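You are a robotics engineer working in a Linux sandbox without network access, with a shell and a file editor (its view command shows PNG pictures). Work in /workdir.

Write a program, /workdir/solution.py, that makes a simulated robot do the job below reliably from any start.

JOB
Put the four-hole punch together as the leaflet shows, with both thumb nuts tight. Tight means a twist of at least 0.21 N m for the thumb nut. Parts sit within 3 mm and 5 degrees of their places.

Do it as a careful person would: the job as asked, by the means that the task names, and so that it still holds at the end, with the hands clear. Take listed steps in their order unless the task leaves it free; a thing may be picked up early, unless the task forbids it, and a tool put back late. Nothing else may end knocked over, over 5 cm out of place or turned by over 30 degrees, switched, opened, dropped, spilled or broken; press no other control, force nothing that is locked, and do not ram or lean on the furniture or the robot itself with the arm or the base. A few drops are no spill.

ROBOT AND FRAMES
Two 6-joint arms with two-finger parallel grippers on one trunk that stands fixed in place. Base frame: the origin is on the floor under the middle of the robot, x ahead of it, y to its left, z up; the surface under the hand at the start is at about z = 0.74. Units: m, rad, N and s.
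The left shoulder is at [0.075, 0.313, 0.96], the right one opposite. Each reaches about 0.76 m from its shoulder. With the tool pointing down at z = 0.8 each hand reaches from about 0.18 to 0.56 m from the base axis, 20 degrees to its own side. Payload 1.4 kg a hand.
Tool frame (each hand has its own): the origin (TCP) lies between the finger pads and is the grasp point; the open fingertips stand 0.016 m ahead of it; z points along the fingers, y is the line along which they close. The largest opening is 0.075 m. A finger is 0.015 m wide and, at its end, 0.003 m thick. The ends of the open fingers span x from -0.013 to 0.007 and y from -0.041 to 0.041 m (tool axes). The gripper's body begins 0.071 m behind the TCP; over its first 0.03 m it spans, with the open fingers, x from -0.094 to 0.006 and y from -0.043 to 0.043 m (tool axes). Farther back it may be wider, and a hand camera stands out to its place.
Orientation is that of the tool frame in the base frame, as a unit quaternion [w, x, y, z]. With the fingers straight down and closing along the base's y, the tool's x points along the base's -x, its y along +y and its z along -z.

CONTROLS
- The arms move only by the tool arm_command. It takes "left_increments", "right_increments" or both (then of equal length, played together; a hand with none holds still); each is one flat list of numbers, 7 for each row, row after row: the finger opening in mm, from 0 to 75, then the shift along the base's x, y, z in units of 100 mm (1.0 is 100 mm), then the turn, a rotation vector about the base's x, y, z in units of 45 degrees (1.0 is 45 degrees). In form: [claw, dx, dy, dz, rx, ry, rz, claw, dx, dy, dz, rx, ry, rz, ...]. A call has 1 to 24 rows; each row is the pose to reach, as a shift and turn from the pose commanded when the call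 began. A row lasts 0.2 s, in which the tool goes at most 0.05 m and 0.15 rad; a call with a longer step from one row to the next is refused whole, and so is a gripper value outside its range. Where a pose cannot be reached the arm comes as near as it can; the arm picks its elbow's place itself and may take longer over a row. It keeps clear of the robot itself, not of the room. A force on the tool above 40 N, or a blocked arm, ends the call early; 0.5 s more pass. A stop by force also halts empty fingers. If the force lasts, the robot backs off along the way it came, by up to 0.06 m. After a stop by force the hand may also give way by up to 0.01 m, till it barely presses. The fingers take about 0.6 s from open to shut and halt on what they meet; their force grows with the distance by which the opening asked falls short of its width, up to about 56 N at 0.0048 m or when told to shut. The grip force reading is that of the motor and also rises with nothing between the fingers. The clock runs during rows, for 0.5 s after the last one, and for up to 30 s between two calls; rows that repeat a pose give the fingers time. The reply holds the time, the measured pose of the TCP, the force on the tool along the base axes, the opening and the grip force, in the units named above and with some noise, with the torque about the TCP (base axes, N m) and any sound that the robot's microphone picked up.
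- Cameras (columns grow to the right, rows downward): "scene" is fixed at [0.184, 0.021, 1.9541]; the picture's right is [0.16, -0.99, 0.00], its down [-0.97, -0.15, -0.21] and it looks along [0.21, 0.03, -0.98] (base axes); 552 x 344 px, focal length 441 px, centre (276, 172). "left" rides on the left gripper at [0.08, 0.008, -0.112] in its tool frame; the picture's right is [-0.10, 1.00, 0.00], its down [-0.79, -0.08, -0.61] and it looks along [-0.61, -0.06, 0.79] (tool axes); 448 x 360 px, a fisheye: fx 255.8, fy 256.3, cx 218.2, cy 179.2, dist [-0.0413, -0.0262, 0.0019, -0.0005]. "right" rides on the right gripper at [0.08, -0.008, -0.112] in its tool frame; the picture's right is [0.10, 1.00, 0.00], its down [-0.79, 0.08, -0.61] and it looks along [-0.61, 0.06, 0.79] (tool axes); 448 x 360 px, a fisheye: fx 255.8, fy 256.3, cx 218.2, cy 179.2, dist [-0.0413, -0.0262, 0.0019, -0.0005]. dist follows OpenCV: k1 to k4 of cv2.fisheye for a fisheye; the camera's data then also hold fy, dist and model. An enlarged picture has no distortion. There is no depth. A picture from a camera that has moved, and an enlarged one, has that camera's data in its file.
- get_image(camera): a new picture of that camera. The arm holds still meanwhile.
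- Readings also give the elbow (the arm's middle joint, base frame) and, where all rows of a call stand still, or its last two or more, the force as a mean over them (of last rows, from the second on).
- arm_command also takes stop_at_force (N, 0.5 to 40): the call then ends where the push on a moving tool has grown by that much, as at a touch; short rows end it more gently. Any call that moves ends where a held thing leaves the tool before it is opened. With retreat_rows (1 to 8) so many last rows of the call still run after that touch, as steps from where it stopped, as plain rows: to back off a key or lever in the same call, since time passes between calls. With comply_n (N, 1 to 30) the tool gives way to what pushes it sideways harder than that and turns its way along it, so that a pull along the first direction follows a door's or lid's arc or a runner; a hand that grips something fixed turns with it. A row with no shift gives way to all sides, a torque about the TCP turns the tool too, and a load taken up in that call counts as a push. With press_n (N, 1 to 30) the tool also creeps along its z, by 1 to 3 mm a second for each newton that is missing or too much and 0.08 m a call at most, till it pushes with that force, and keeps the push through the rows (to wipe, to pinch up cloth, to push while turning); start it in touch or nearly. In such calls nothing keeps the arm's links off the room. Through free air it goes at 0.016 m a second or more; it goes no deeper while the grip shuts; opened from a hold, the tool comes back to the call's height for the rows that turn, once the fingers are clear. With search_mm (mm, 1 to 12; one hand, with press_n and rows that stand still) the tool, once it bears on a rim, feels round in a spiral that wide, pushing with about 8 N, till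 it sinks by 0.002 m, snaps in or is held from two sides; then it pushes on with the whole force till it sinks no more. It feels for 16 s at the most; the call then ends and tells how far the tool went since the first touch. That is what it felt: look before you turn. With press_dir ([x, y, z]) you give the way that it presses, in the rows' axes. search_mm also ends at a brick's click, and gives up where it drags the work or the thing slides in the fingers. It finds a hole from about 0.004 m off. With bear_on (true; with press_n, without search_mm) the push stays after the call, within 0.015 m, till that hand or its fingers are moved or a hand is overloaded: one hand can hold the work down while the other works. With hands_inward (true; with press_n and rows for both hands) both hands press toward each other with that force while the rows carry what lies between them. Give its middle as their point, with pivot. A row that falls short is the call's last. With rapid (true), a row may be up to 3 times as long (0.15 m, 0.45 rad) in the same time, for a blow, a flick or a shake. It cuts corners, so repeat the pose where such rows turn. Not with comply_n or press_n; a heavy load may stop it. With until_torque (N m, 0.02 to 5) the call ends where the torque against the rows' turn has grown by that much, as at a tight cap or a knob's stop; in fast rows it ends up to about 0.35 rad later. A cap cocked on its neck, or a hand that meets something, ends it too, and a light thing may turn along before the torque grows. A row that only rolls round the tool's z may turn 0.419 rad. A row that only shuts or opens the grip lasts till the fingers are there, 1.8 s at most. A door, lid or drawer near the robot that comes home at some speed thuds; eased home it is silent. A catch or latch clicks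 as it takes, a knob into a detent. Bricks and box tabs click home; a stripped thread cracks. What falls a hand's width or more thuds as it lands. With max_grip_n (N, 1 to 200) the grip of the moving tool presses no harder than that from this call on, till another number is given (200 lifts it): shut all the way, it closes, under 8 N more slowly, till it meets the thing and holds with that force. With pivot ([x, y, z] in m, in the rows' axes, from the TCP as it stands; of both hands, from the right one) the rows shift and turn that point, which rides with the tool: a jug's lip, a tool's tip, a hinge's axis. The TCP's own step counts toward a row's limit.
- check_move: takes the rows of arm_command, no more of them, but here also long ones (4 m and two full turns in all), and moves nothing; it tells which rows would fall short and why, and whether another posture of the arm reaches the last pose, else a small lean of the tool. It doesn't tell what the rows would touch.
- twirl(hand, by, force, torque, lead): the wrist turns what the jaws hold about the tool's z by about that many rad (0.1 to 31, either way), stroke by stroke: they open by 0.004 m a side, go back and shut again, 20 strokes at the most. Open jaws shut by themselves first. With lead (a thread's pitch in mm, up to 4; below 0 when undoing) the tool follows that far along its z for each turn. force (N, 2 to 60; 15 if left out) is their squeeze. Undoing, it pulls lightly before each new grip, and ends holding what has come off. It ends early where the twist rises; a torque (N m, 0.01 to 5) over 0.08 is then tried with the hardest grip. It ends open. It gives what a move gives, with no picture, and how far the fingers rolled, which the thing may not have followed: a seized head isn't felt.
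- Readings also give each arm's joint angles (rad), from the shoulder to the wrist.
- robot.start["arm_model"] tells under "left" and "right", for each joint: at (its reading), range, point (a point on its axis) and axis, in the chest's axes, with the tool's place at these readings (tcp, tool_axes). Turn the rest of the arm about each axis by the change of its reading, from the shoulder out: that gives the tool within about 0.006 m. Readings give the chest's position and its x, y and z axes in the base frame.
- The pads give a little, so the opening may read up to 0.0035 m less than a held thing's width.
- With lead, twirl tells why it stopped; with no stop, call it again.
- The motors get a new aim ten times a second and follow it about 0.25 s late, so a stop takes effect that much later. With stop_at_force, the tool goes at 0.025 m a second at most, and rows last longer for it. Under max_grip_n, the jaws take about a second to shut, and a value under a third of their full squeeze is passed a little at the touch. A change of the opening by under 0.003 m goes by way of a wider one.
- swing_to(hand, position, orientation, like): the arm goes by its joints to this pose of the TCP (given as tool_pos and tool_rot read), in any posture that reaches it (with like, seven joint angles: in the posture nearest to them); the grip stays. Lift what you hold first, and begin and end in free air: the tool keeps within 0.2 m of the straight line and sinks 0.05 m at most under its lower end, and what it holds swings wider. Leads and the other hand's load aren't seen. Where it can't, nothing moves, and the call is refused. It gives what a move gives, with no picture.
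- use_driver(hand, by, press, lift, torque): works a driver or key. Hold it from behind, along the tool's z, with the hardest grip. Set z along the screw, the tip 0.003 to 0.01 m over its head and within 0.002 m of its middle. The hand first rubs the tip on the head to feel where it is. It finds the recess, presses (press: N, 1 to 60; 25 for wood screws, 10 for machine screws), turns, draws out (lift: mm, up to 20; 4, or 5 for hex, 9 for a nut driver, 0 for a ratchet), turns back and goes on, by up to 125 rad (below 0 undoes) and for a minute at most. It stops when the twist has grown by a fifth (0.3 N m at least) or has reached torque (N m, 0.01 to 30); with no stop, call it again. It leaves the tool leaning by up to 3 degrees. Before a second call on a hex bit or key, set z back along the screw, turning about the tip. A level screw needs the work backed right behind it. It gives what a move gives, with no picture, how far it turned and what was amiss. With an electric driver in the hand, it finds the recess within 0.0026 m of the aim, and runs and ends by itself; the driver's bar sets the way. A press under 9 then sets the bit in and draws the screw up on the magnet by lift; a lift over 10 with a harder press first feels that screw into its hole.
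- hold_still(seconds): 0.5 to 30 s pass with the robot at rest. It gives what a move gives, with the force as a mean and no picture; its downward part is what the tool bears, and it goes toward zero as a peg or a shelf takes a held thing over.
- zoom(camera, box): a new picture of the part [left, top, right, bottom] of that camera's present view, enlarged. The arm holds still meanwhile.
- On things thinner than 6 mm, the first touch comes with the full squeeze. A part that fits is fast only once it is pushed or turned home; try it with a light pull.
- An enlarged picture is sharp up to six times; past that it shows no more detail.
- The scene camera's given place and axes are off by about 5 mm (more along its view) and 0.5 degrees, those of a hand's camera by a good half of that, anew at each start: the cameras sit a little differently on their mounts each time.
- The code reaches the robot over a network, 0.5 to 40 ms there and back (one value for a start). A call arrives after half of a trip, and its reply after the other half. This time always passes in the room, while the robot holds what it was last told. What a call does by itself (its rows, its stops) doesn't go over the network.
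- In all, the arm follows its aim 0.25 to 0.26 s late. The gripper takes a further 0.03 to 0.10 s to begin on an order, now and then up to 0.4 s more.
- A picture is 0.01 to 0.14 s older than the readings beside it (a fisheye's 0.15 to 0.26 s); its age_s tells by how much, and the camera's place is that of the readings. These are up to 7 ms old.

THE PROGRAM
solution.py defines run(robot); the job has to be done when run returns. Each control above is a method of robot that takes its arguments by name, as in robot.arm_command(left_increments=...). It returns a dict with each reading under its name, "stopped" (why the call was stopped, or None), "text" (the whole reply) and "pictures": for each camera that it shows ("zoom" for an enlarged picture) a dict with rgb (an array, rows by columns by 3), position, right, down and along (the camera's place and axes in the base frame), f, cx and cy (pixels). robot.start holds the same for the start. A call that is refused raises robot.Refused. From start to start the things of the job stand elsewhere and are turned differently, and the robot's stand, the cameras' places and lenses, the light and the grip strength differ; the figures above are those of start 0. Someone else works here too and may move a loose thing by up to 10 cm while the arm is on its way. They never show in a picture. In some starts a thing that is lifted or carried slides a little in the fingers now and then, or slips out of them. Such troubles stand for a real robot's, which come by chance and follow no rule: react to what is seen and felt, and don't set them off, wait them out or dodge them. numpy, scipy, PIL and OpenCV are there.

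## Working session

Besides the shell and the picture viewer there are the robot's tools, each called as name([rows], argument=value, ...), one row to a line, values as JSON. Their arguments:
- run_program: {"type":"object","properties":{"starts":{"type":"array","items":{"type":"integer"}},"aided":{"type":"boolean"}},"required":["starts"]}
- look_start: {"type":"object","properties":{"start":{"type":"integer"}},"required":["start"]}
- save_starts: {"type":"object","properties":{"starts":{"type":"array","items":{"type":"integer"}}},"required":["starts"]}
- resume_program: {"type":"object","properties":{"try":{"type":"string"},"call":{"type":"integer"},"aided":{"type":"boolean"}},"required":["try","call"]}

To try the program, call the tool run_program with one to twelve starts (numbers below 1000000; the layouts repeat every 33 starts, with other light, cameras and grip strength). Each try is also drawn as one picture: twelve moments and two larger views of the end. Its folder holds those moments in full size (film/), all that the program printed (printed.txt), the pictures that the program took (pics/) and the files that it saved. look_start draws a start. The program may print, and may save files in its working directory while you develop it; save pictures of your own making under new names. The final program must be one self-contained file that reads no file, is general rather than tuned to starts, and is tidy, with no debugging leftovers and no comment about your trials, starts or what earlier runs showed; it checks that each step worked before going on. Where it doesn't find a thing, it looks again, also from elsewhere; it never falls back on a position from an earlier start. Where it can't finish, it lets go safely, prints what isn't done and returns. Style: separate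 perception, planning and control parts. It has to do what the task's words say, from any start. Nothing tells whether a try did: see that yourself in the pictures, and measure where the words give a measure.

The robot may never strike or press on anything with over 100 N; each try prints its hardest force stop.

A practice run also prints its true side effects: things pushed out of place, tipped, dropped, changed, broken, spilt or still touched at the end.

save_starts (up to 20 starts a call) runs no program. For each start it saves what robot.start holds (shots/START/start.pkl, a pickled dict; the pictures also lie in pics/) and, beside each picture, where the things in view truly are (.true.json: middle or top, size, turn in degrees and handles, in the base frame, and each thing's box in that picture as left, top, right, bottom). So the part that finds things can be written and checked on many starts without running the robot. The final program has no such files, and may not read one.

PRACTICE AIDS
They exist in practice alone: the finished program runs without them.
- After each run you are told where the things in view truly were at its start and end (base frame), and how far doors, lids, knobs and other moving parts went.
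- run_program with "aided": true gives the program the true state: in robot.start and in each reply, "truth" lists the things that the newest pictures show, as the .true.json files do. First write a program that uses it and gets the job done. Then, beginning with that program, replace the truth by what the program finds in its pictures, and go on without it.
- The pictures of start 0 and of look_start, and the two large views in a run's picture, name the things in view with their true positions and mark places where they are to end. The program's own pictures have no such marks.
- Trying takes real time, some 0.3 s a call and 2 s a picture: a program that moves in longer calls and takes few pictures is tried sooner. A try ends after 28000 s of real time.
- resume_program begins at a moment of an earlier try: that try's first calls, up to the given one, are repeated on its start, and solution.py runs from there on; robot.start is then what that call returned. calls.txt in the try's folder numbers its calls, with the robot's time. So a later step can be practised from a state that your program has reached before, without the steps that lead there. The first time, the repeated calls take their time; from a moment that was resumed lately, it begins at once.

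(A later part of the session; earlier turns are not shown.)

```bash
cd /workdir && cat src/i_handling.py
```

```text
from h_scene import *  #DBG


# =============================================================================
# The job: taking a part up and fitting it
# =============================================================================

@dataclass(frozen=True)
class Step:
    """A step of the leaflet: where along the base its parts go, and how high their lower faces then lie.

    A part first meets its seat at the depth above that.  If it doesn't go over the studs, its seat is
    shallow, and it first touches a face beside it: so far along and across the punch, and so high.
    """

    kind: Kind
    spots: tuple
    level: float
    depth: float
    beside: tuple = ()

    def seat(self, base, spot):
        """A seat's pose, given the pose of the base."""
        return base @ shift([spot * MM, 0, self.level])


STEPS = (Step(DIE, HOLES, 11 * MM, 7 * MM, (13, 0, 7)),
         Step(BED, (0,), 18 * MM, 48 * MM),
         Step(COLLAR, STUDS, 28 * MM, 38 * MM),
         Step(GUIDE, (0,), 40 * MM, 26 * MM),
         Step(NUT, STUDS, 56 * MM, 10 * MM),
         Step(SPRING, HOLES, 53 * MM, 3 * MM, (11, 0, 3)),
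         Step(PIN, HOLES, 42 * MM, 11 * MM, (21, 0, 14)),
         Step(HANDLE, (0,), 85 * MM, 6 * MM, (0, 7, 6)))


class Missing(Setback):
    """A part isn't where it was thought to be."""


class Misfit(Setback):
    """The punch isn't where it was thought to be, or doesn't take a part."""


class Handling:
    """One arm's dealings with one part, from taking it up to letting it go."""

    def __init__(self, scene, arm, thing):
        self.scene, self.arm, self.thing, self.kind = scene, arm, thing, thing.kind
        self.others = scene.besides(thing)
        self.relief = Relief(self.others)
        self.held = None

    @property
    def carried(self):
        """The held part where it now is."""
        return Thing(self.kind, self.arm.tool @ self.held.place)

    @property
    def holding(self):
        return self.arm.grip == 0 and -6 * MM < self.arm.opening - self.kind.width < 1.5 * MM

    def opening_at(self, tool):
        return opening_for(self.arm.model, self.relief, tool, self.kind)

    def approach(self, tool):
        """Look at the part on the way down to a tool pose, and return that pose for where the part truly is."""
        arm, thing = self.arm, self.thing
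        width = 75 * MM if self.kind.small else 0.4
        arm.travel(raised(tool, 0.1), Relief(self.scene.things), grip=OPEN)
        shots = [arm.look(thing.middle, width)]
        hover = next(height for height in np.arange(HOVER, 0.11, 0.01) if height > 0.09 or Relief(
            self.scene.things).room(arm.model, raised(tool, height)[None], OPEN)[0] > 2 * MM)
        arm.glide(raised(tool, hover), 0.12)
        shots.append(arm.look(thing.middle, width))
        keep('pre', shots, kind=self.kind.name, place=thing.place)  #DBG
        place = (small_part_closely if self.kind.small else bar_closely)(views_of(shots), thing, self.others)
        show('pre', views_of(shots), [Thing(self.kind, thing.place if place is None else place)])  #DBG
        if place is None and self.scene.doubts(thing):
            return tool
        if place is None and not (self.kind.small and self.look_around(tool)):
            raise Missing(f"the {self.kind.name} has gone from its place", thing)
        if place is not None:
            motion, middle = place @ inverse(thing.place), thing.middle
            log(' delta', twist_between(thing.place, place) * 1e3, truth_near(Thing(self.kind, place)))  #DBG
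            thing.place = place
            if np.linalg.norm(turn_vector(motion)) < 0.2 and np.linalg.norm(thing.middle - middle) < 12 * MM:
                return motion @ tool
        raise Setback(f"the {self.kind.name} lies differently")

    def look_around(self, tool):
        """Look for a small part that may have got a little way from a tool pose; True if it is found."""
        arm, thing = self.arm, self.thing
        arm.pause(1.0)
        shots = [arm.look(thing.middle, 0.2)]
        arm.glide(raised(tool, 0.11))
        shots.append(arm.look(thing.middle, 0.24))
        keep('around', shots, kind=self.kind.name, place=thing.place, things=[(t.kind.name, t.place, t.seated) for t in self.others]); DBG['n'] += 1  #DBG
        for part in find_small_parts(shots, self.others, {self.kind: 1}, self.scene.chances()):
            log(' around', (part.middle - thing.middle) * 1e3, 'tilt %.0f' % np.degrees(part.tilt), truth_near(part))  #DBG
            self.scene.vacated.append(thing.middle)
            thing.place = part.place
            return True
        return False

    def take(self, tool):
        """Grip the part and lift it."""
        arm = self.arm
        opening = self.opening_at(tool)
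        tool = self.approach(tool)
        arm.glide(raised(tool, 25 * MM), settle=True, grip=opening)
        arm.land(tool, 0.05)
        arm.set_grip(0)
        log(' closed', arm.opening, arm.reading('gripper_force'), 'miss', twist_between(arm.tool, tool) * 1e3)  #DBG
        if not self.holding:
            raise Missing(f"the fingers missed the {self.kind.name}", self.thing)
        self.held = Thing(self.kind, inverse(arm.tool) @ self.thing.place)
        self.held.place[1, 3] -= self.held.bulk[1]
        arm.burden = self.kind.weight
        arm.rise(30 * MM)
        self.look_in_hand(first=True)

    def rake(self, stroke):
        """Draw the part along with the shut fingertips."""
        arm = self.arm
        tool = self.approach(stroke.tool)
        arm.set_grip(0)
        arm.glide(raised(tool, 20 * MM), settle=True)
        arm.land(tool)
        arm.land(shift(stroke.way) @ tool, 0.03)
        log(' raked', stroke.way * 1e3, twist_between(arm.goal, arm.tool) * 1e3, arm.reading('wrist_force'))  #DBG
        self.thing.place = shift(stroke.way - 6 * MM * unit(stroke.way)) @ self.thing.place
        arm.land(raised(shift(-6 * MM * unit(stroke.way)) @ arm.goal, 12 * MM))
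        arm.rise(HOVER)

    def look_in_hand(self, first=False):
        """See how the part sits in the fingers; a bar is seen too roughly to tell that it has moved a little."""
        if not self.holding:
            raise Setback(f"the {self.kind.name} has slipped from the fingers")
        width = 2.2 * max(self.kind.width, 0.6 * self.kind.shape.height) + 10 * MM if self.kind.small else 0.3
        shot = self.arm.look(self.carried.middle, width)
        keep('held', [shot], kind=self.kind.name, place=self.held.place)  #DBG
        fit = pose_in_hand(shot, self.held)
        log(' held', self.held.middle * 1e3, twist_between(self.held.place, fit.place) * 1e3, '%.2f' % fit.share, truth_near(Thing(self.kind, shot.tool @ fit.place)))  #DBG
        moved = np.linalg.norm(main_axis(Thing(self.kind, fit.place)) - main_axis(self.held), axis=1).max()
        if fit.share > 0.4 and (first or self.kind.small or moved > 4 * MM):
            self.held.place = fit.place

    def tool_for(self, station):
        cost, tool = setting_down(self.arm.model, self.relief, self.held, station)
        if np.isinf(cost):
            raise Setback(f"the {self.kind.name} can't be put down as it is held")
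        return tool

    def bring(self, tool):
        """Carry the part to a tool pose."""
        self.arm.travel(tool, self.relief, self.held, settle=not self.kind.small)
        if not self.kind.small:
            self.arm.balance()

    def let_go(self):
        self.thing.place, self.held = self.carried.place, None
        self.arm.release(self.opening_at(self.arm.goal))
        self.arm.rise(HOVER)

    def put_aside(self, station):
        """Set the part down on the table."""
        self.bring(raised(self.tool_for(station), 25 * MM))
        self.look_in_hand()
        tool = self.tool_for(station)
        self.arm.glide(raised(tool, 8 * MM), settle=self.kind is PIN)
        self.arm.land(raised(tool, -3 * MM), 0.025, 1.0)
        self.let_go()
        self.thing.place = min(station.place @ symmetries(self.kind),
                               key=lambda place: np.linalg.norm(twist_between(place, self.thing.place)))

    def give_up(self):
        """Put the part on the table if it is still held, and lift the empty hand."""
        arm = self.arm
        if self.held and self.holding:
            arm.rise(max(0, TABLE + 95 * MM - self.carried.corners[:, 2].min()), 0.04)
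            self.look_in_hand()
            station = Planner([arm.model], self.thing, self.others, self.scene.bare).way_out(arm.model, self.held)
            if station is None:
                raise Unfinished(f"there is no room to put the {self.kind.name} down")
            self.put_aside(station)
            return
        if self.held:
            log(' lost at', self.carried.middle * 1e3, 'from', self.thing.middle * 1e3, 'opening', arm.opening)  #DBG
            self.thing.place, self.held = resting(self.carried, self.others), None
        arm.release(min(OPEN, max(arm.grip, self.kind.width + 8 * MM)))
        arm.rise(max(0, TABLE + 0.13 - arm.goal[2, 3]))


class Checking:
    """One arm looks at the punch, and at a part that belongs on one of its seats."""

    def __init__(self, scene, arm, thing, step, spot):
        self.scene, self.arm, self.thing, self.step, self.spot = scene, arm, thing, step, spot
        self.kind = step.kind
        self.punch = as_one([part for part in scene.punch if part is not thing])

    @property
    def seat(self):
        return self.step.seat(self.punch.place, self.spot)

    def look_at_punch(self, point, width, reach, hiding=(), with_parts=()):
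        """See where the punch lies from here; return the shot, or None if the punch isn't seen."""
        shot = self.arm.look(point, width)
        spread = [0.005, 0.005, 1.5 * reach, reach, reach, 0.003]
        keep('ref', [shot], kind=self.kind.name, place=self.punch.place, hiding=[(t.kind.name, t.place) for t in hiding], punch=[(t.kind.name, t.place) for t in self.scene.punch if t is not self.thing])  #DBG
        fit = locate(shot.views(), as_one([self.punch, *with_parts]).shape, self.punch.place, spread, reach, hiding)
        show('ref', shot.views(), [Thing(self.punch.kind, fit.place)] + list(hiding), '%.2f' % fit.share)  #DBG
        log(' ref %.2f %.0f' % (fit.share, fit.length * 1e3), twist_between(self.seat, self.step.seat(fit.place, self.spot)) * 1e3, 'sd', np.sqrt(np.diag(np.linalg.inv(fit.information + np.diag(1 / np.square(spread))))) * 1e3)  #DBG
        if fit.share < 0.45:
            return None
        self.punch.place = fit.place
        return shot

    def view_from_here(self):
        """The views of the seat, with their cameras placed in the punch's frame.

        A close view may show little of the punch but its long edges, so a small part helps to place it.
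        """
        part = Thing(self.kind, self.seat)
        if self.kind.small:
            shot = self.look_at_punch(part.middle, 0.14, 7 * MM, with_parts=[part])
        else:
            shot = self.look_at_punch(part.middle, 0.4, 7 * MM, hiding=[part])
        return [view.moved(inverse(self.punch.place)) for view in shot.views()] if shot else []

    def next_lookout(self, views):
        eyes = [carry(self.punch.place, view.eye) for view in views]
        return lookout(self.arm.model, Relief(self.scene.things), self.arm.goal, Thing(self.kind, self.seat),
                       self.seat[:3, 1], eyes)

    def part_in(self, views):
        """The part as the views show it in the punch's frame, whether it sits, and how well it is seen."""
        seated = Thing(self.kind, self.step.seat(pose(), self.spot))
        heights = np.arange(-28 * MM if self.kind is PIN else 0, self.step.depth + 3 * MM, 2 * MM)
        fit = on_or_off_seat(views, seated, [Thing(self.punch.kind, pose())], heights)
        part = Thing(self.kind, fit.place)
        dump('done%04d' % (DBG['n'] + 1), dict(views=[(v.rgb, v.focal, v.centre, v.camera, v.masked) for v in views], kind=self.kind.name, spot=self.spot, punch=[(t.kind.name, inverse(self.scene.base.place) @ t.place) for t in self.scene.punch if t is not self.thing], truth=DBG['robot'].truth)); n = show('done', views, [part], '%.2f' % fit.share)  #DBG
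        log(' done', self.kind.name, n, len(views), '%.2f' % fit.share, twist_between(seated.place, fit.place) * 1e3, sits_like(part, seated), truth_near(Thing(self.kind, self.punch.place @ fit.place)))  #DBG
        return part, sits_like(part, seated), fit.share

    def check(self, views):
        """Make sure that the part lies on its seat, by views from two sides, and from a third if in doubt."""
        part, sits, share = None, False, 0.0
        for _ in range(3):
            cost, tool = self.next_lookout(views)
            if np.isfinite(cost):
                self.arm.travel(tool, Relief(self.scene.things), grip=OPEN)
                views = views + self.view_from_here()
            if len(views) > 1:
                part, sits, share = self.part_in(views)
                if len(views) > 2 or (sits and share > 0.57):
                    break
        if not views:
            raise Misfit("the punch isn't seen")
        if share < 0.4:
            raise Missing(f"the {self.kind.name} isn't seen on its seat", self.thing)
        if sits:
            return
        self.thing.place = self.punch.place @ part.place
        raise Setback(f"the {self.kind.name} doesn't sit right")


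class Fitting(Checking):
    """Brings a held part onto its seat."""

    # For each try: by how much the aim lies farther from the camera, and the radius, push and drag of the rubbing.
    TRIES = ((0, 5 * MM, 3.0, 1.5), (2 * MM, 6 * MM, 3.5, 2.2), (-2 * MM, 4 * MM, 3.0, 0.8),
             (-3 * MM, 8 * MM, 3.5, 2.0), (3 * MM, 7 * MM, 4.5, 3.5))
    HANDLE_TRIES = tuple((farther * MM, 4 * MM, 3.0, 1.5) for farther in (0, 4, -4, 8, -8, 1.5, 12, -12))
    PLAY = 1.5 * MM
    SPRING_TOP = 37 * MM

    def __init__(self, handling, step, spot):
        super().__init__(handling.scene, handling.arm, handling.thing, step, spot)
        self.handling = handling
        self.on_studs = not step.beside

    @property
    def clear(self):
        """The height over the seat at which the part is clear of everything."""
        return self.SPRING_TOP + 6 * MM if self.kind is PIN else self.step.depth

    @property
    def inside(self):
        """The height over the seat below which the part has surely found its way in."""
        return self.step.depth - 8 * MM if self.on_studs else 0.6 * self.step.depth

    @property
    def sight_line(self):
        return unit(self.seat[:3, 3] - (self.arm.goal @ self.arm.model.mount)[:3, 3])

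    @property
    def away(self):
        """The level direction away from the camera; for a bar, along its length."""
        along = self.seat[:3, 0] * np.sign(self.seat[:3, 0] @ self.sight_line)
        return unit(self.sight_line * [1, 1, 0]) if self.kind.small else along

    def find_punch(self, point, width):
        """Look for the punch with the part in hand, more widely if need be."""
        for scale in (1, 2):
            if self.look_at_punch(point, scale * width, scale * 7 * MM, [self.handling.carried]):
                return
            self.arm.pause(1.0)
        raise Misfit("the punch isn't seen")

    def seated_pose(self, now):
        """The part's pose on its seat that takes the least turn from a present one."""
        if not self.kind.small:
            return min(self.seat @ symmetries(self.kind), key=lambda place: np.abs(twist_between(place, now)).sum())
        flipped = now[2, 2] < 0
        upright = rotation_onto(now[:3, 2], -UP if flipped else UP) @ now[:3, :3]
        return pose(upright, self.seat[:3, 3] + flipped * self.kind.shape.height * UP)

    def tool(self):
        """The tool pose that puts the part on its seat."""
        held = self.handling.held.place
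        return self.seated_pose(self.arm.goal @ held) @ inverse(held)

    def heights(self, part):
        """How far the part's two ends are above its seat, in the order of the studs."""
        ends = part.shape.middle + np.outer(STUDS, [not self.kind.small, 0, 0]) * MM
        ends = carry(inverse(self.seat) @ part.place, ends)
        return ends[ends[:, 0].argsort(), 2] - part.shape.middle[2]

    def gaps(self):
        """How far the held part's ends still are above its seat; a bar may have swung in the fingers."""
        if not (self.kind.small and self.handling.holding):
            self.handling.look_in_hand()
        log('  gap', self.heights(self.handling.carried) * 1e3, rel(self.arm, self.tool(), self.handling.held), self.arm.reading('wrist_force'))  #DBG
        return self.heights(self.handling.carried)

    def to_one_side(self, tool, along, across):
        """A tool pose shifted along and across the punch, to the side with more room; inward if both have it."""
        ways = np.outer([-1, 1] if self.spot > 0 else [1, -1], self.seat[:3, :2] @ [along, across])
        return roomiest(self.arm.model, self.handling.relief, shift(ways) @ tool, self.handling.held)

    def arrive(self):
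        """Bring the part over its seat; a bar, which would hide it, stops beside it first."""
        handling, seat = self.handling, self.seat
        hover = raised(handling.tool_for(Station(seat)), self.clear + 20 * MM)
        if self.kind.small:
            handling.bring(hover)
            return
        aside = self.to_one_side(hover, 0, 0.1)
        handling.bring(aside)
        self.find_punch(seat[:3, 3] + 0.1 * (aside - hover)[:3, 3], 0.3)
        self.arm.glide(raised(self.tool(), self.clear + 15 * MM), 0.12)

    def line_up(self):
        self.handling.look_in_hand()
        point = self.seat[:3, 3] + self.step.depth * UP
        if self.kind.small:
            self.find_punch(point, 0.16)
        elif self.kind is not BED:
            self.look_at_punch(point, 0.3, 2 * MM, [self.handling.carried])

    def sound(self):
        """Touch the face beside the seat with the part, and put the seat where that shows it to be.

        A single picture errs mostly along its line of sight, so the seat moves partly along that.
        """
        arm, (along, across, height) = self.arm, np.multiply(self.step.beside, MM)
        touch = self.to_one_side(raised(self.tool(), height), along, across)
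        above = max(self.clear, height) - height + 9 * MM
        arm.follow(np.concatenate([line(arm.goal, raised(touch, above)),
                                   line(raised(touch, above), raised(touch, 8 * MM))]), 0.08)
        for beyond in (6 * MM, 11 * MM, 15 * MM):
            arm.land(raised(touch, -beyond), 0.025)
            misses = self.gaps() - height
            if misses.mean() > 3.5 * MM - beyond:
                break
        else:
            raise Misfit(f"the {self.kind.name} finds nothing beside its seat")
        arm.glide(raised(touch, misses.mean() + above))
        ray = self.sight_line
        slide = (misses.mean() + self.PLAY) * ray[2] / (ray[2] ** 2 + 0.8) * ray[:2] * self.kind.small
        log('  sound', misses * 1e3, 'ray', ray * 100, 'slide', slide * 1e3)  #DBG
        lean = -np.diff(misses)[0] / np.ptp(STUDS) / MM * self.seat[:3, 1]
        motion = twisted(self.seat, np.r_[lean, slide, misses.mean()]) @ inverse(self.seat)
        self.punch.place = motion @ self.punch.place

    def below(self, height):
        """The tool pose straight under or over the present one that has the part so high over its seat."""
        tool, held = self.tool(), self.handling.held
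        drift = self.handling.carried.middle - carry(tool @ held.place, held.shape.middle)
        return shift(np.r_[0.8 * drift[:2], height]) @ tool

    def sink(self):
        """Follow the part down for as long as it goes, and return the heights of its ends.

        Where it catches on the way down its studs, it is in turn rubbed lightly and wiggled ever more widely.
        """
        gaps, stalls, stuck = self.gaps(), 0, 0
        stride = 16 * MM if self.kind.small else 9 * MM
        lowest = -9 * MM if self.kind is PIN else -3 * MM
        while lowest + 5 * MM < (top := gaps.max()) < self.step.depth - 3 * MM:
            if stuck % 2:
                self.arm.feel(self.below(gaps.mean()), self.handling.carried.middle, 3 * MM, 1.0, 2.0,
                              0 if self.kind.small else 0.015, rows=23)
            goal = self.below(max(top - stride, lowest))
            if self.on_studs:
                self.arm.wiggle(goal, (2 + 0.8 * stuck) * MM, 0.5, 23 if stuck else 0)
            else:
                self.arm.land(goal, 0.03, 0.5)
            gaps = self.gaps()
            stuck = stuck + 1 if top - gaps.max() < 3 * MM else 0
            stalls += stuck > 0
            if stuck and not (self.on_studs and 5 * MM < gaps.max() < self.inside and stalls < 8 and stuck < 5):
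                break
        return gaps

    def find_way_in(self, farther, radius, press, drag):
        """Lower the part, and rub it about if it doesn't drop in at once; True once it is in its seat."""
        arm, depth = self.arm, self.step.depth
        home = shift(farther * self.away) @ self.tool()
        arm.glide(raised(home, self.clear + 6 * MM), settle=True)
        log('  settled', rel(arm, self.tool(), self.handling.held))  #DBG
        if self.kind is PIN:
            radius *= 0.6
            arm.land(raised(home, self.SPRING_TOP - 7 * MM), 0.02)
            if self.gaps().max() > self.SPRING_TOP - 3.5 * MM:
                return False
        arm.land(raised(home, depth - 7 * MM), 0.025, 0.5)
        gaps = self.sink()
        if (top := gaps.max()) > self.inside:
            touch = raised(home, np.clip(top, depth - 6 * MM, depth + 6 * MM) if self.on_studs else depth)
            arm.feel(touch, self.handling.carried.middle, radius, press, drag, 0 if self.kind.small else 0.03)
            arm.land(self.below(min(top, depth + 6 * MM) - 7 * MM), 0.02, 0.5)
            gaps = self.sink()
        if self.kind is PIN and gaps.mean() < -5.5 * MM:
            raise Misfit("the pin finds no spring to rest on")
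        return gaps.mean() < (6.5 * MM if self.on_studs else self.inside)

    def fit(self):
        self.arrive()
        for way in self.HANDLE_TRIES if self.kind is HANDLE else self.TRIES:
            self.line_up()
            if not self.on_studs:
                self.sound()
            if self.find_way_in(*way):
                self.handling.let_go()
                return
            self.arm.glide(self.below(self.clear + 20 * MM))
        self.arm.model.failures.append(self.tool())
        raise Misfit(f"the {self.kind.name} doesn't go into its seat")
```

```bash
cd /workdir && cat src/j_nuts.py src/y_job.py src/h_scene.py
```

```text
from i_handling import *  #DBG


class Screwing(Fitting):
    """Starts a thumb nut on its stud, runs it down stroke by stroke, and tightens it."""

    LEAD = 1.25 * MM
    TURNS_TO_TAKE, LEAST_TURNS, MOST_TURNS = 0.6, 4.0, 11.0
    WIDE = NUT.width + 16 * MM
    LIGHT_GRIP = 15
    # The joints' friction adds up to 0.1 N m to the twist that is read.
    AIMED_TWIST, LEAST_TWIST = 0.42, 0.34

    def __init__(self, handling, step, spot):
        super().__init__(handling, step, spot)
        self.tools, self.axis, self.turns = None, None, 0.0

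    def stroke(self, tool):
        """The poses that a tool pose takes on the widest stroke about the stud, a quarter radian apart."""
        point = self.seat[:3, 3]
        first, last = widest_stroke(self.arm.model, self.handling.relief, tool, point, self.WIDE)
        if first - last < 0.5 or angle_between(tool[:3, 2], -UP) > 0.38:
            raise Setback("the thumb nut can't be turned as it is held")
        angles = np.linspace(first, last, 2 + int((first - last) / 0.25))
        return raised(spun(tool, point, angles), (angles - first) / (2 * np.pi) * self.LEAD)

    @property
    def sweep(self):
        """The angle of the present stroke."""
        return np.linalg.norm(twist_between(self.tools[:-1], self.tools[1:])[:, :3], axis=1).sum()

    def arrive(self):
        tool = self.stroke(self.handling.tool_for(Station(self.seat)))[0]
        self.handling.bring(raised(tool, self.clear + 20 * MM))

    def note(self, text):  #DBG
        a = self.arm; log('  nut', text, 'open %.1f' % (a.opening * 1e3), 'grip', a.reading('gripper_force'), 'moment', a.reading('moment'), 'tcp', (a.tool[:3, 3] - self.seat[:3, 3]) * 1e3, 'yaw %.1f' % np.degrees(yaw_of(a.tool)))  #DBG

    def turn_on(self, strokes):
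        """Turn the nut through some strokes while pressing it on its stud."""
        arm, tools = self.arm, self.tools
        for again in range(strokes):
            if again:
                nut = self.handling.carried.place
                self.turn_back(self.LIGHT_GRIP)
                self.handling.held.place = inverse(arm.tool) @ nut
            arm.trace(np.concatenate([line(a, b)[[4, 9]] for a, b in zip(tools, tools[1:])]), -2.0 * UP)
            self.note('turned %d' % len(tools))  #DBG

    def start_thread(self):
        """Set the nut on the stud and turn it until a light pull no longer lifts it.

        Leaves the stroke at a height at which the fingers hold the nut all the way down and clear the guide bar.
        """
        arm, depth = self.arm, self.step.depth
        for attempt, (farther, radius, press, drag) in enumerate(self.TRIES):
            self.line_up()
            stroke = self.stroke(self.tool())
            self.tools = tools = shift(farther * self.away + (depth - 3 * MM) * UP) @ stroke
            arm.follow(raised(tools[:1], 9 * MM), settle=True)
            arm.land(tools[0], 0.02, 1.5)
            self.note('landed')  #DBG
            if attempt:
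                arm.feel(raised(tools[0], 3 * MM), self.seat[:3, 3], 0.7 * radius, press, drag, rows=23)
                self.note('felt')  #DBG
            self.turn_on(max(1, round(2 * np.pi * self.TURNS_TO_TAKE / self.sweep)) if attempt else 1)
            before = arm.tool
            arm.land(raised(before, 9 * MM), 0.02)
            self.note('pulled')  #DBG
            if arm.tool[2, 3] - before[2, 3] < 3.5 * MM:
                arm.land(before)
                face = (before @ self.handling.held.place)[2, 3]
                tips = carry(before, Gripper.finger_skin(NUT.width))[:, 2].min() - face
                log('  nut h %.1f' % (tips * 1e3))  #DBG
                self.tools = raised(stroke, before[2, 3] - stroke[-1, 2, 3] + 3.2 * MM - tips)
                return
            arm.rise(17 * MM)
            arm.follow(raised(tools[::-1], 23 * MM))
        raise Misfit("the thumb nut doesn't take on its thread")

    def turn_back(self, force):
        """Let the nut go, and grip it again at the start of a stroke."""
        arm, tools = self.arm, self.tools
        arm.release(self.WIDE)
        now = np.linalg.norm(twist_between(arm.goal, tools), axis=1).argmin()
        arm.play(arm.aims(np.concatenate([tools[now::-1], tools[:1]])), tools[0], rapid=True)
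        arm.set_grip(0, max_grip_n=force)
        if not self.handling.holding:
            self.note('missed')  #DBG
            self.tools = raised(tools, 2 * MM if arm.opening > NUT.width else -2 * MM)
            raise Setback("the fingers missed the thumb nut on its stud")

    def run_down(self):
        """Turn the nut through a stroke with a light grip; False if the twist rose on the way."""
        self.turn_back(self.LIGHT_GRIP)
        try:
            self.arm.play(self.arm.aims(self.tools[1:]), self.tools[-1], rapid=True, until_torque=0.2)
        except Stopped:
            self.note('stopped')  #DBG
            return False
        self.note('stroke')  #DBG
        self.turns += self.sweep / (2 * np.pi)
        return True

    def tighten(self):
        """Turn the nut in small steps with the hardest grip; True once the twist shows that it is tight."""
        arm, twists = self.arm, []
        self.turn_back(arm.FULL_GRIP)
        for tool in spun(self.tools[0], self.axis, -np.arange(0.04, min(self.sweep, 1.0), 0.04)):
            arm.play([arm.aims(tool)] * 2, tool)
            twists.append(arm.reading("moment")[2])
            if twists[-1] > self.AIMED_TWIST:
                break
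        log('  twists', twists); self.note('tight')  #DBG
        return twists[-1] > self.AIMED_TWIST or np.mean(twists[-3:]) > self.LEAST_TWIST

    def screw_down(self):
        """Turn the nut stroke by stroke until it is tight, and lift the hand off it.

        If it comes tight far too soon, the fingers may have caught the guide bar, so they go on a little higher.
        """
        tight, setbacks, lifts = False, 0, 0
        while not tight and setbacks < 8:
            try:
                if self.turns > self.MOST_TURNS or not self.run_down():
                    tight = self.tighten()
                    setbacks += not tight
            except Setback as setback:  #DBG
                log('  nut setback', setback.args[0]); setbacks += 1  #DBG
            except Setback:
                setbacks += 1
            if tight and self.turns < self.LEAST_TURNS and lifts < 2:
                self.tools, tight, lifts = raised(self.tools, 2 * MM), False, lifts + 1
        log('  nut turns %.1f' % self.turns)  #DBG
        self.arm.release(self.WIDE)
        self.arm.rise(HOVER)
        if not tight:
            raise Unfinished("a thumb nut doesn't come tight")

    def fit(self):
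        self.arrive()
        self.start_thread()
        self.axis = self.seat[:3, 3]
        self.thing.place, self.handling.held = self.seat, None
        self.screw_down()

    def check(self, views):
        """A nut that is seen to stand high is turned on; if it still isn't seen to be down, that is reported."""
        for last in (False, False, True):
            try:
                return super().check(views)
            except Setback as doubt:
                log('DOUBT', doubt.args[0])  #DBG
                if last:
                    return self.scene.remarks.append(doubt.args[0])
            self.tools, self.turns = raised(self.tools, 1.5 * MM), self.LEAST_TURNS
            self.arm.travel(raised(self.tools[0], HOVER), Relief(self.scene.things), grip=OPEN)
            self.arm.glide(self.tools[0], grip=self.WIDE)
            self.screw_down()
            views = self.view_from_here()
from j_nuts import *  #DBG


# =============================================================================
# The job: the leaflet's steps
# =============================================================================

class Job:
    """Works through the steps, and tries again after a setback."""

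    MOST_MOVES = 14
    # Where a part of one kind doesn't fit, those of another kind are looked at again.
    RESTS_ON = {BED: DIE, GUIDE: COLLAR, PIN: SPRING, HANDLE: PIN}

    def __init__(self, scene):
        self.scene = scene
        self.handling = None
        self.tried = set()

    def part_on(self, step, spot):
        seat = step.seat(self.scene.base.place, spot)
        return next((thing for thing in self.scene.punch[1:] if np.allclose(thing.place, seat, atol=MM)), None)

    def seats(self, step):
        """The free seats of a step, by their spots."""
        return {spot: step.seat(self.scene.base.place, spot) for spot in step.spots if not self.part_on(step, spot)}

    def open_steps(self):
        return [step for step in STEPS if self.seats(step)]

    def choose(self, step, goals):
        """The loose part that is the easiest to bring to a goal, and its first move or stroke.

        A part that lies loose on the punch comes first, as it may be in the way of the others.
        """
        scene = self.scene
        planners = [Planner([arm.model for arm in scene.arms], thing, scene.besides(thing), scene.bare)
                    for thing in scene.all(step.kind) if not thing.seated]
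        choices = [(planner.first_move(goals), planner.thing) for planner in planners]
        if not any(move for move, _ in choices):
            choices = [(planner.raking(), planner.thing) for planner in planners]
        if not any(move for move, _ in choices):
            raise Missing(f"no {step.kind.name} is within reach", *[planner.thing for planner in planners])
        return min((choice for choice in choices if choice[0]),
                   key=lambda choice: (not scene.base.floors_under(choice[1].middle, 0), choice[0].cost))

    def fit(self, step, spot):
        """Fit the held part and look at it; should it slip, it may still have dropped into its seat."""
        handling = self.handling
        fitting = (Screwing if step.kind is NUT else Fitting)(handling, step, spot)
        self.tried.add((step, spot))
        try:
            fitting.fit()
        except Setback:
            if handling.holding or handling.held is None or step.kind is NUT:
                raise
            if np.linalg.norm((handling.carried.middle - fitting.seat[:3, 3])[:2]) > 15 * MM:
                raise
            handling.give_up()
        self.handling = None
        self.confirm(fitting, fitting.view_from_here())

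    def confirm(self, checking, views):
        """Count a part as seated if pictures show it so, and follow the punch if they show that it has shifted."""
        scene, thing = self.scene, checking.thing
        thing.seated = False
        checking.check(views)
        if np.linalg.norm((checking.punch.bounds - as_one(scene.punch).bounds)[:, :2], axis=1).max() > 12 * MM:
            log('PUNCH MOVED', twist_between(scene.base.place, checking.punch.place) * 1e3)  #DBG
            scene.move_punch(checking.punch.place)
        thing.place, thing.seated = checking.step.seat(scene.base.place, checking.spot), True

    def inspect(self, thing, step, spot):
        """Look at a seat and its part with the arm that gets there best."""
        checking = min((Checking(self.scene, arm, thing, step, spot) for arm in self.scene.arms),
                       key=lambda checking: checking.next_lookout([])[0])
        self.scene.clear_for(checking.arm.model)
        self.confirm(checking, [])

    def review(self, step):
        """Look again at the parts that those of a step are to rest on."""
        for earlier in STEPS:
            for spot in earlier.spots if earlier.kind is self.RESTS_ON.get(step.kind) else ():
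                thing = self.part_on(earlier, spot)
                if thing and not (spot in step.spots and self.part_on(step, spot)):
                    self.inspect(thing, earlier, spot)

    def search_seats(self, step):
        """Parts that aren't found anywhere else may have got onto their seats unseen."""
        for spot, seat in self.seats(step).items():
            if step.kind in self.scene.missing() and (step, spot) in self.tried:
                thing = Thing(step.kind, seat)
                self.scene.things.append(thing)
                try:
                    self.inspect(thing, step, spot)
                except Missing:
                    self.scene.things.remove(thing)

    def move_one(self, step):
        """Bring one part nearer to a free seat; True if it now sits there."""
        goals = {spot: Station(seat, final=True) for spot, seat in self.seats(step).items()}
        move, thing = self.choose(step, list(goals.values()))
        arm = self.scene.clear_for(move.model)
        log('PICK', step.kind.name, arm.side, thing.middle * 1e3, 'tilt %.0f' % np.degrees(thing.tilt), 'cost %.1f' % move.cost, 'pitch %.0f' % np.degrees(angle_between(move.tool[:3, 2], -UP)), 'elbow %.2f' % arm.model.posture(move.tool)[2], 'rake' if isinstance(move, Stroke) else 'final' if move.station.final else 'relay')  #DBG
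        self.handling = Handling(self.scene, arm, thing)
        arm.model.failures.append(move.tool)
        if isinstance(move, Stroke):
            self.handling.rake(move)
            arm.model.failures.pop()
        else:
            self.handling.take(move.tool)
            arm.model.failures.pop()
            if move.station.final:
                self.fit(step, next(spot for spot, goal in goals.items() if goal is move.station))
                log('SEATED', step.kind.name)  #DBG
            else:
                self.handling.put_aside(move.station)
        self.handling = None
        return thing.seated

    def empty_hand(self):
        if self.handling:
            self.handling.give_up()
            self.handling = None

    def recover(self, setback):
        """Empty the hand after a setback, and look for what has gone."""
        self.empty_hand()
        if isinstance(setback, Misfit):
            self.scene.find_punch()
            self.review(self.open_steps()[0])
        if isinstance(setback, Missing):
            self.scene.search(self.open_steps()[0].kind, setback.args[1:])
            self.search_seats(self.open_steps()[0])

    def assemble(self):
        setback, moves = None, 0
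        while self.open_steps():
            try:
                if setback:
                    self.recover(setback)
                setback = None
                moves = 0 if not self.open_steps() or self.move_one(self.open_steps()[0]) else moves + 1
            except Setback as trouble:
                log('SETBACK', trouble.args[0])  #DBG
                setback, moves = trouble, moves + 1
            if moves > self.MOST_MOVES:
                raise Unfinished(setback.args[0] if setback else "a part can't be brought to its seat")

    def stand_clear(self):
        """Put down whatever is held, and take both hands away from the punch."""
        for action in [self.empty_hand] * 2 + [lambda arm=arm: arm.park(Relief(self.scene.things))
                                               for arm in self.scene.arms]:
            try:
                action()
            except (Setback, Unfinished) as trouble:
                print(f"While standing clear: {trouble.args[0]}.")
from g_arm import *  #DBG


# =============================================================================
# The job: what lies where
# =============================================================================

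class Unfinished(Exception):
    """The job can't be carried on."""


class Scene:
    """Keeps track of the things on the table by looking at them with the hands' cameras."""

    # Bearing, radius, height, yaw and pitch of the poses from which an arm surveys its half of the table.
    VIEWPOINTS = ((0.9, 0.24, 0.9, -1.2, 0.2), (0.7, 0.24, 0.94, -0.6, 0.1), (0.5, 0.4, 0.94, -1.2, -0.1),
                  (0.5, 0.48, 0.9, -1.2, 0.3), (0.3, 0.52, 0.94, -0.6, 0.5), (0.3, 0.48, 0.94, 1.2, 0.5),
                  (0.3, 0.36, 0.94, 0.9, 0.1), (-0.2, 0.36, 0.9, 1.2, 0.2), (-0.2, 0.52, 0.94, 0.3, 0.5),
                  (-0.2, 0.44, 0.94, -1.2, 0.1), (-0.5, 0.48, 0.94, -0.9, 0.4), (-0.8, 0.32, 0.98, 0.9, -0.1))
    TILES = ((30, 30, 230, 230), (206, 30, 406, 230))
    MOST_SEARCHES = 3

    def __init__(self, arms):
        self.arms = arms
        self.things = [Thing(TRUNK, on_table(0, 0, 0))]
        self.bare = None
        self.vacated = []
        self.remarks = []
        self.rounds = dict.fromkeys(arms, 0)
        self.searches_in_vain = 0

    def all(self, *kinds):
        return [thing for thing in self.things if thing.kind in kinds]

    def besides(self, *things):
        return [thing for thing in self.things if thing not in things]

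    @property
    def base(self):
        return self.all(BASE)[0]

    @property
    def punch(self):
        return [self.base] + [thing for thing in self.things if thing.seated]

    def doubts(self, thing):
        """How often a part has been missed at a thing's place."""
        return sum(np.linalg.norm((point - thing.middle)[:2]) < 12 * MM for point in self.vacated)

    def chances(self):
        """How likely a part is at each place: on the table top and a little more, and less where one was missed."""
        chart = Chart(2 * MM)
        chances = np.float32(cv2.dilate(np.uint8(self.bare), chart.disc(10 * MM)))
        for point in self.vacated:
            chances *= 1 - 0.55 * cv2.circle(0 * chances, chart.pixels(point).astype(int).tolist(), 7, 1, -1)
        return chances * (chances > 0.05)

    def first_shots(self, arm):
        """Survey an arm's half of the table, and find its camera's mount and its wrist's offsets."""
        shots, mounted = [], False
        for viewpoint in self.VIEWPOINTS:
            arm.swing(arm.pose_at(*viewpoint))
            if not mounted:
                arm.set_grip(55 * MM)
                arm.pause()
                mounted = fit_mount(arm.look(arm.tool[:3, 3], 90 * MM))
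                arm.set_grip(OPEN)
            arm.pause()
            shots.append(arm.shoot(self.TILES))
        arm.swing(arm.rest)
        arm.model.table = table_colour(views_of(shots))
        align_wrist(arm.model, shots)
        return shots

    def survey(self):
        """Find everything, and the arms' errors with it."""
        for arm in self.arms:
            arm.swing(arm.rest)
        shots = [shot for arm in self.arms for shot in self.first_shots(arm)]
        models = [arm.model for arm in self.arms]
        self.things += find_coloured_bars(models, shots, self.things)
        if not self.all(BASE):
            raise Unfinished("the base isn't seen")
        self.bare = bare_table(shots)
        self.things += filter(None, [find_leaflet(shots, self.things)])
        self.things += filter(None, [find_bar(shots, GUIDE, self.things, self.bare, heights=[0])])
        calibrate(models, sight(shots, self.all(*BARS), 6 * MM))
        self.things += find_racks(shots, self.things)
        self.things += find_small_parts(shots, self.things, self.missing(), self.chances())
        for t in self.things: log('thing', t.kind.name, t.middle * 1e3, 'yaw %.0f tilt %.0f' % (np.degrees(yaw_of(t.place)), np.degrees(t.tilt)))  #DBG
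        for a in self.arms: log('errors', a.model.errors * 1e3)  #DBG

    def clear_for(self, model):
        """Take the other arm out of the way of the one with this model, and return the latter."""
        arm, other = self.arms if self.arms[0].model is model else self.arms[::-1]
        other.park(Relief(self.things))
        return arm

    def look_round(self, arm):
        """Survey an arm's half of the table again, each time from somewhat other poses."""
        shots, relief = [], Relief(self.things)
        self.rounds[arm] += 1
        change = np.outer([np.sin(2.2 * (self.rounds[arm] - 1)), 0], [0.12, 0, 0, 0.5, 0])
        self.clear_for(arm.model)
        arm.travel(arm.pose_at(*self.VIEWPOINTS[0]), relief, grip=OPEN)
        for viewpoint in self.VIEWPOINTS:
            tools = np.array([arm.pose_at(*varied) for varied in viewpoint + change])
            fine = (strain(arm.model, tools) < 4) & (relief.room(arm.model, tools, OPEN) >= 10 * MM)
            arm.swing(tools[0 if fine[0] else 1])
            arm.pause()
            shots.append(arm.shoot(self.TILES))
        return shots

    def missing(self):
        """How many of each kind of part are not accounted for."""
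        counts = {kind: kind.count - len(self.all(kind)) for kind in BARS + SMALL_PARTS}
        return {kind: count for kind, count in counts.items() if count}

    def arms_nearest(self, thing):
        return sorted(self.arms, key=lambda arm: -arm.outward * thing.middle[1])

    def search(self, kind, gone):
        """Forget the parts that have gone, and look for all that are missing until those of a kind turn up."""
        gone, shots = [thing for thing in gone if thing in self.things], []
        self.vacated += [thing.middle for thing in gone]
        kinds = {kind} | {thing.kind for thing in gone}
        if self.searches_in_vain >= self.MOST_SEARCHES:
            raise Unfinished(f"a {kind.name} isn't found")
        self.searches_in_vain += 1
        for arm in self.arms_nearest((gone or [self.base])[0]):
            shots += self.look_round(arm)
            self.things = self.besides(*gone)
            known = list(self.things)
            keep('search', shots, things=[(t.kind.name, t.place, t.seated) for t in self.things]); DBG['n'] += 1; before = list(self.things)  #DBG
            for bar in BARS:
                if bar in self.missing():
                    hints = [thing.place for thing in gone if thing.kind is bar]
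                    self.things += filter(None, [find_bar(shots, bar, self.things, self.bare, hints=hints)])
            self.things += find_small_parts(shots, self.things, self.missing(), self.chances())
            for t in self.besides(*before): log('found', t.kind.name, t.middle * 1e3, 'tilt %.0f' % np.degrees(t.tilt), truth_near(t))  #DBG
            if self.besides(*known):
                self.searches_in_vain = 0
            if not kinds & set(self.missing()):
                return

    def move_punch(self, place):
        motion = on_table(*place[:2, 3], yaw_of(place)) @ inverse(self.base.place)
        for thing in self.punch:
            thing.place = motion @ thing.place

    def find_punch(self):
        """Look where the punch stands now."""
        punch, shots = self.punch, []
        for arm in self.arms_nearest(self.base):
            shots += self.look_round(arm)
            keep('punch', shots, things=[(t.kind.name, t.place, t.seated) for t in self.things]); DBG['n'] += 1  #DBG
            place = find_punch(shots, punch, self.besides(*punch), self.bare)
            if place is not None:
                self.move_punch(place)
                return
```

```bash
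cd /workdir && awk '$3>=463 && $3<=530' runs/039_start1/log.txt | cut -c1-230
```

```text
  804   79  463 DESYNC [-6.5  7.4 12.2 -0.8  0.3 -3.2] [-0.1  0.5  1.5  0.7  0.5  1.3] [-0.1  0.5  1.5  0.7  0.5  1.3]
  805   79  465  ref 0.81 1500 [ 1.3 -7.3 -1.9  1.3 -0.3 -1.6] sd [2.  1.5 1.4 0.1 0.2 0.3]
  805   80  465  seat wide 0.72 -> 0.73 [18.6  3.   0.   0.2 -0.6  0.3] [21.2  9.   0.9  0.1 -0.5  0.3]
  805   80  465  done thumb nut 85 2 0.72 [18.6  3.   0.   0.2 -0.6  0.3] True no truth
  805   80  465 SEATED thumb nut
  805   81  465 PICK thumb nut right [ 523.9 -668.4  749.7] tilt 0 cost 20.7 pitch 38 elbow 1.02 relay
  813   81  469   close 2 t1 957 c0.92 e0.75 fit 0.80
  813   81  469  delta [ 1.4 10.7 -0.   0.4 -4.7 -4. ] no truth
  820   81  472  closed 0.0263 50.5 miss [ 3.4 -0.5 -0.4 -0.4  0.3 -0. ]
  822   81  474  held [ 4.5  0.  14. ] [ -0.8 -17.4   2.4  -3.2   0.3   2.8] 0.94 no truth
  826   82  476  held [ 1.4  0.2 16.8] [-0.3 -0.4  1.  -0.  -0.   0.1] 0.97 no truth
  833   83  481 PICK thumb nut right [ 358.  -304.   746.5] tilt 0 cost 14.6 pitch 0 elbow 1.83 final
  839   83  485   close 2 t0 993 c0.88 e0.75 fit 0.85
  839   83  485  delta [-4.2  1.6 -0.  -5.3  0.5 -1.7] no truth
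  847   83  488  closed 0.0263 49.8 miss [ 1.  -1.6  4.3  1.4  1.   0.5]
  848   83  490  held [-1.4  0.  13. ] [ 0.6 -9.6  0.  -1.5  0.2  1.3] 0.86 no truth
  852   83  492  held [-2.9  0.2 14.3] [ 1.2 -5.8  0.1 -0.4  0.1  0.5] 0.90 no truth
  852   83  493  ref 0.85 1828 [18.5  5.6 -0.7 -1.2  1.6  1.5] sd [2.1 1.9 1.1 0.1 0.2 0.3]
  858   83  495   nut landed open 26.3 grip 50.0 moment [0.0, -0.03, -0.01] tcp [-3.6 -2.5 29.2] yaw -150.9
  861   83  496   nut turned 5 open 26.3 grip 49.8 moment [0.02, 0.07, 0.04] tcp [-4.1  2.8 29.3] yaw 159.1
  862   83  497   nut pulled open 26.3 grip 49.8 moment [0.02, -0.04, 0.0] tcp [-4.5  4.8 39.7] yaw 158.9
  866   83  500  held [-3.3  0.3 14.8] [-0.6  1.6 -0.   0.1 -0.  -0.1] 0.92 no truth
  866   83  501  ref 0.80 1801 [ 4.3  4.5  2.2 -0.1 -1.   0.5] sd [2.  1.8 1.1 0.1 0.2 0.3]
  872   83  503   nut landed open 26.3 grip 49.8 moment [-0.02, -0.04, 0.02] tcp [-1.3 -1.3 28.7] yaw -150.8
  878   84  504   nut felt open 26.3 grip 50.4 moment [0.06, 0.06, 0.02] tcp [-6.9 -7.6 27. ] yaw -150.7
  880   84  505   nut turned 5 open 26.3 grip 50.3 moment [0.08, 0.02, 0.02] tcp [-9.2 -3.1 25.5] yaw 159.1
  887   84  509   nut missed open 0.0 grip 3.0 moment [-0.03, 0.03, 0.03] tcp [-0.4 -0.4 29.2] yaw -151.0
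  887   84  509 SETBACK the fingers missed the thumb nut on its stud
  887   84  509  lost at [214.2 -97.3 812.5] from [ 352.7 -303.5  744.8] opening 0.0
  891   85  512 PICK thumb nut right [214.2 -97.3 812.5] tilt 0 cost 14.7 pitch 0 elbow 1.96 final
  904   92  520 blob 0.65 [ 187. -131.   23.] 2 OK thumb nut t0 499 c0.54 e0.73 | thumb nut t12 476 c0.54 e0.73 | thumb nut t40 476 c0.53 e0.60
  904   92  520  around [-32.6 -37.3 -66.1] tilt 0 no truth
  904   92  520 SETBACK the thumb nut lies differently
  910   92  523 SETBACK no thumb nut is within reach
```

```bash
cd /workdir && cat /tmp/w/nutstarts.py; python3 /tmp/w/nutstarts.py 2>&1 | tail -70
```

```text
import re,glob,numpy as np
R=[]
for f in sorted(glob.glob('runs/0[23]*_start*/log.txt')):
    for l in open(f):
        m=re.search(r'nut (landed|turned|pulled)\s*(\d*) .*tcp \[(.*?)\] yaw (\S+)',l)
        h=re.search(r' held \[(.*?)\]',l)
        if h: hz=float(h.group(1).split()[2])
        if m:
            z=float(m.group(3).split()[2])
            if m.group(1)=='landed': z0=z; n=0
            elif m.group(1)=='turned': z1=z; n=m.group(2)
            else: R.append((int(n or 0),f[5:-8],'land %.1f turned %.1f'%(z0-hz-6.5,z1-hz-6.5),'OK' if z-z1<3.5 else 'no %.0f'%(z-z1)))
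for r in sorted(R): print(*r)
18 030_start12 land 7.3 turned 8.0 no 6
18 030_start12 land 7.9 turned 4.9 no 6
18 030_start3 land -9.4 turned -9.3 OK
18 030_start3 land 2.6 turned -1.6 OK
18 030_start5 land 4.4 turned 3.8 OK
18 030_start5 land 4.6 turned 1.4 OK
18 030_start7 land 7.1 turned 4.8 OK
18 030_start9 land 4.1 turned 0.6 OK
18 030_start9 land 7.7 turned 5.7 OK
18 033_start0 land 7.5 turned 4.1 OK
18 033_start0 land 8.1 turned 5.7 OK
18 033_start12 land 6.2 turned 3.7 OK
18 033_start12 land 8.4 turned 6.0 OK
18 033_start5 land 3.2 turned 2.6 OK
18 033_start5 land 6.0 turned 2.8 OK
18 033_start9 land 7.9 turned 5.0 OK
18 033_start9 land 8.4 turned 5.1 no 7
18 033_start9 land 8.5 turned 8.6 no 8
18 033_start9 land 9.2 turned 6.1 OK
18 034_start0 land 7.1 turned 7.7 no 7
18 034_start0 land 7.8 turned 3.7 OK
18 034_start0 land 8.0 turned 4.9 OK
18 034_start5 land 8.0 turned 4.7 OK
18 034_start5 land 8.6 turned 5.3 OK
18 035_start1 land 8.1 turned 8.5 no 8
18 035_start1 land 9.0 turned 5.0 OK
18 035_start10 land 5.5 turned 2.4 OK
18 035_start10 land 7.5 turned 7.9 no 8
18 035_start10 land 7.6 turned 4.2 OK
18 035_start11 land 3.5 turned 3.0 OK
18 035_start14 land 7.9 turned 4.9 OK
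18 035_start14 land 9.8 turned 6.4 OK
18 035_start16 land 5.8 turned 5.4 OK
18 035_start2 land 0.1 turned -3.1 OK
18 035_start2 land 8.1 turned 6.3 OK
18 035_start3 land 12.8 turned 9.8 OK
18 035_start3 land 6.7 turned 6.3 OK
18 035_start4 land 3.7 turned 0.5 OK
18 035_start4 land 8.6 turned 6.5 OK
18 035_start7 land 7.2 turned 5.1 OK
18 035_start8 land 4.6 turned 4.0 OK
18 039_start1 land 7.3 turned 7.7 no 7
18 039_start1 land 8.4 turned 5.2 OK
18 039_start10 land 9.1 turned 6.0 OK
18 039_start10 land 9.3 turned 5.6 OK
18 039_start12 land 5.9 turned 3.6 OK
18 039_start12 land 8.8 turned 6.0 OK
18 039_start13 land 4.5 turned 4.9 OK
18 039_start13 land 5.3 turned 4.9 no 7
18 039_start13 land 6.0 turned 2.7 OK
18 039_start13 land 6.2 turned 6.4 no 9
18 039_start15 land 7.3 turned 4.9 OK
18 039_start15 land 9.5 turned 5.7 OK
18 039_start16 land 6.1 turned 5.9 OK
18 039_start18 land 4.4 turned 4.3 OK
18 039_start18 land 5.3 turned 2.6 OK
18 039_start18 land 5.6 turned 2.2 no 10
18 039_start18 land 6.6 turned 6.7 no 7
18 039_start3 land 4.2 turned 1.4 OK
18 039_start3 land 6.8 turned 6.3 OK
18 039_start6 land 8.0 turned 4.4 OK
18 039_start6 land 8.2 turned 5.6 OK
18 039_start7 land 2.7 turned -1.0 no 7
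18 039_start7 land 2.8 turned -1.8 no 6
18 039_start7 land 3.1 turned -1.3 no 5
18 039_start7 land 3.3 turned 4.1 no 8
18 039_start7 land 3.4 turned 4.1 no 8
18 039_start7 land 8.2 turned 5.4 OK
18 039_start9 land 4.8 turned 1.9 OK
18 039_start9 land 7.9 turned 5.3 OK
```

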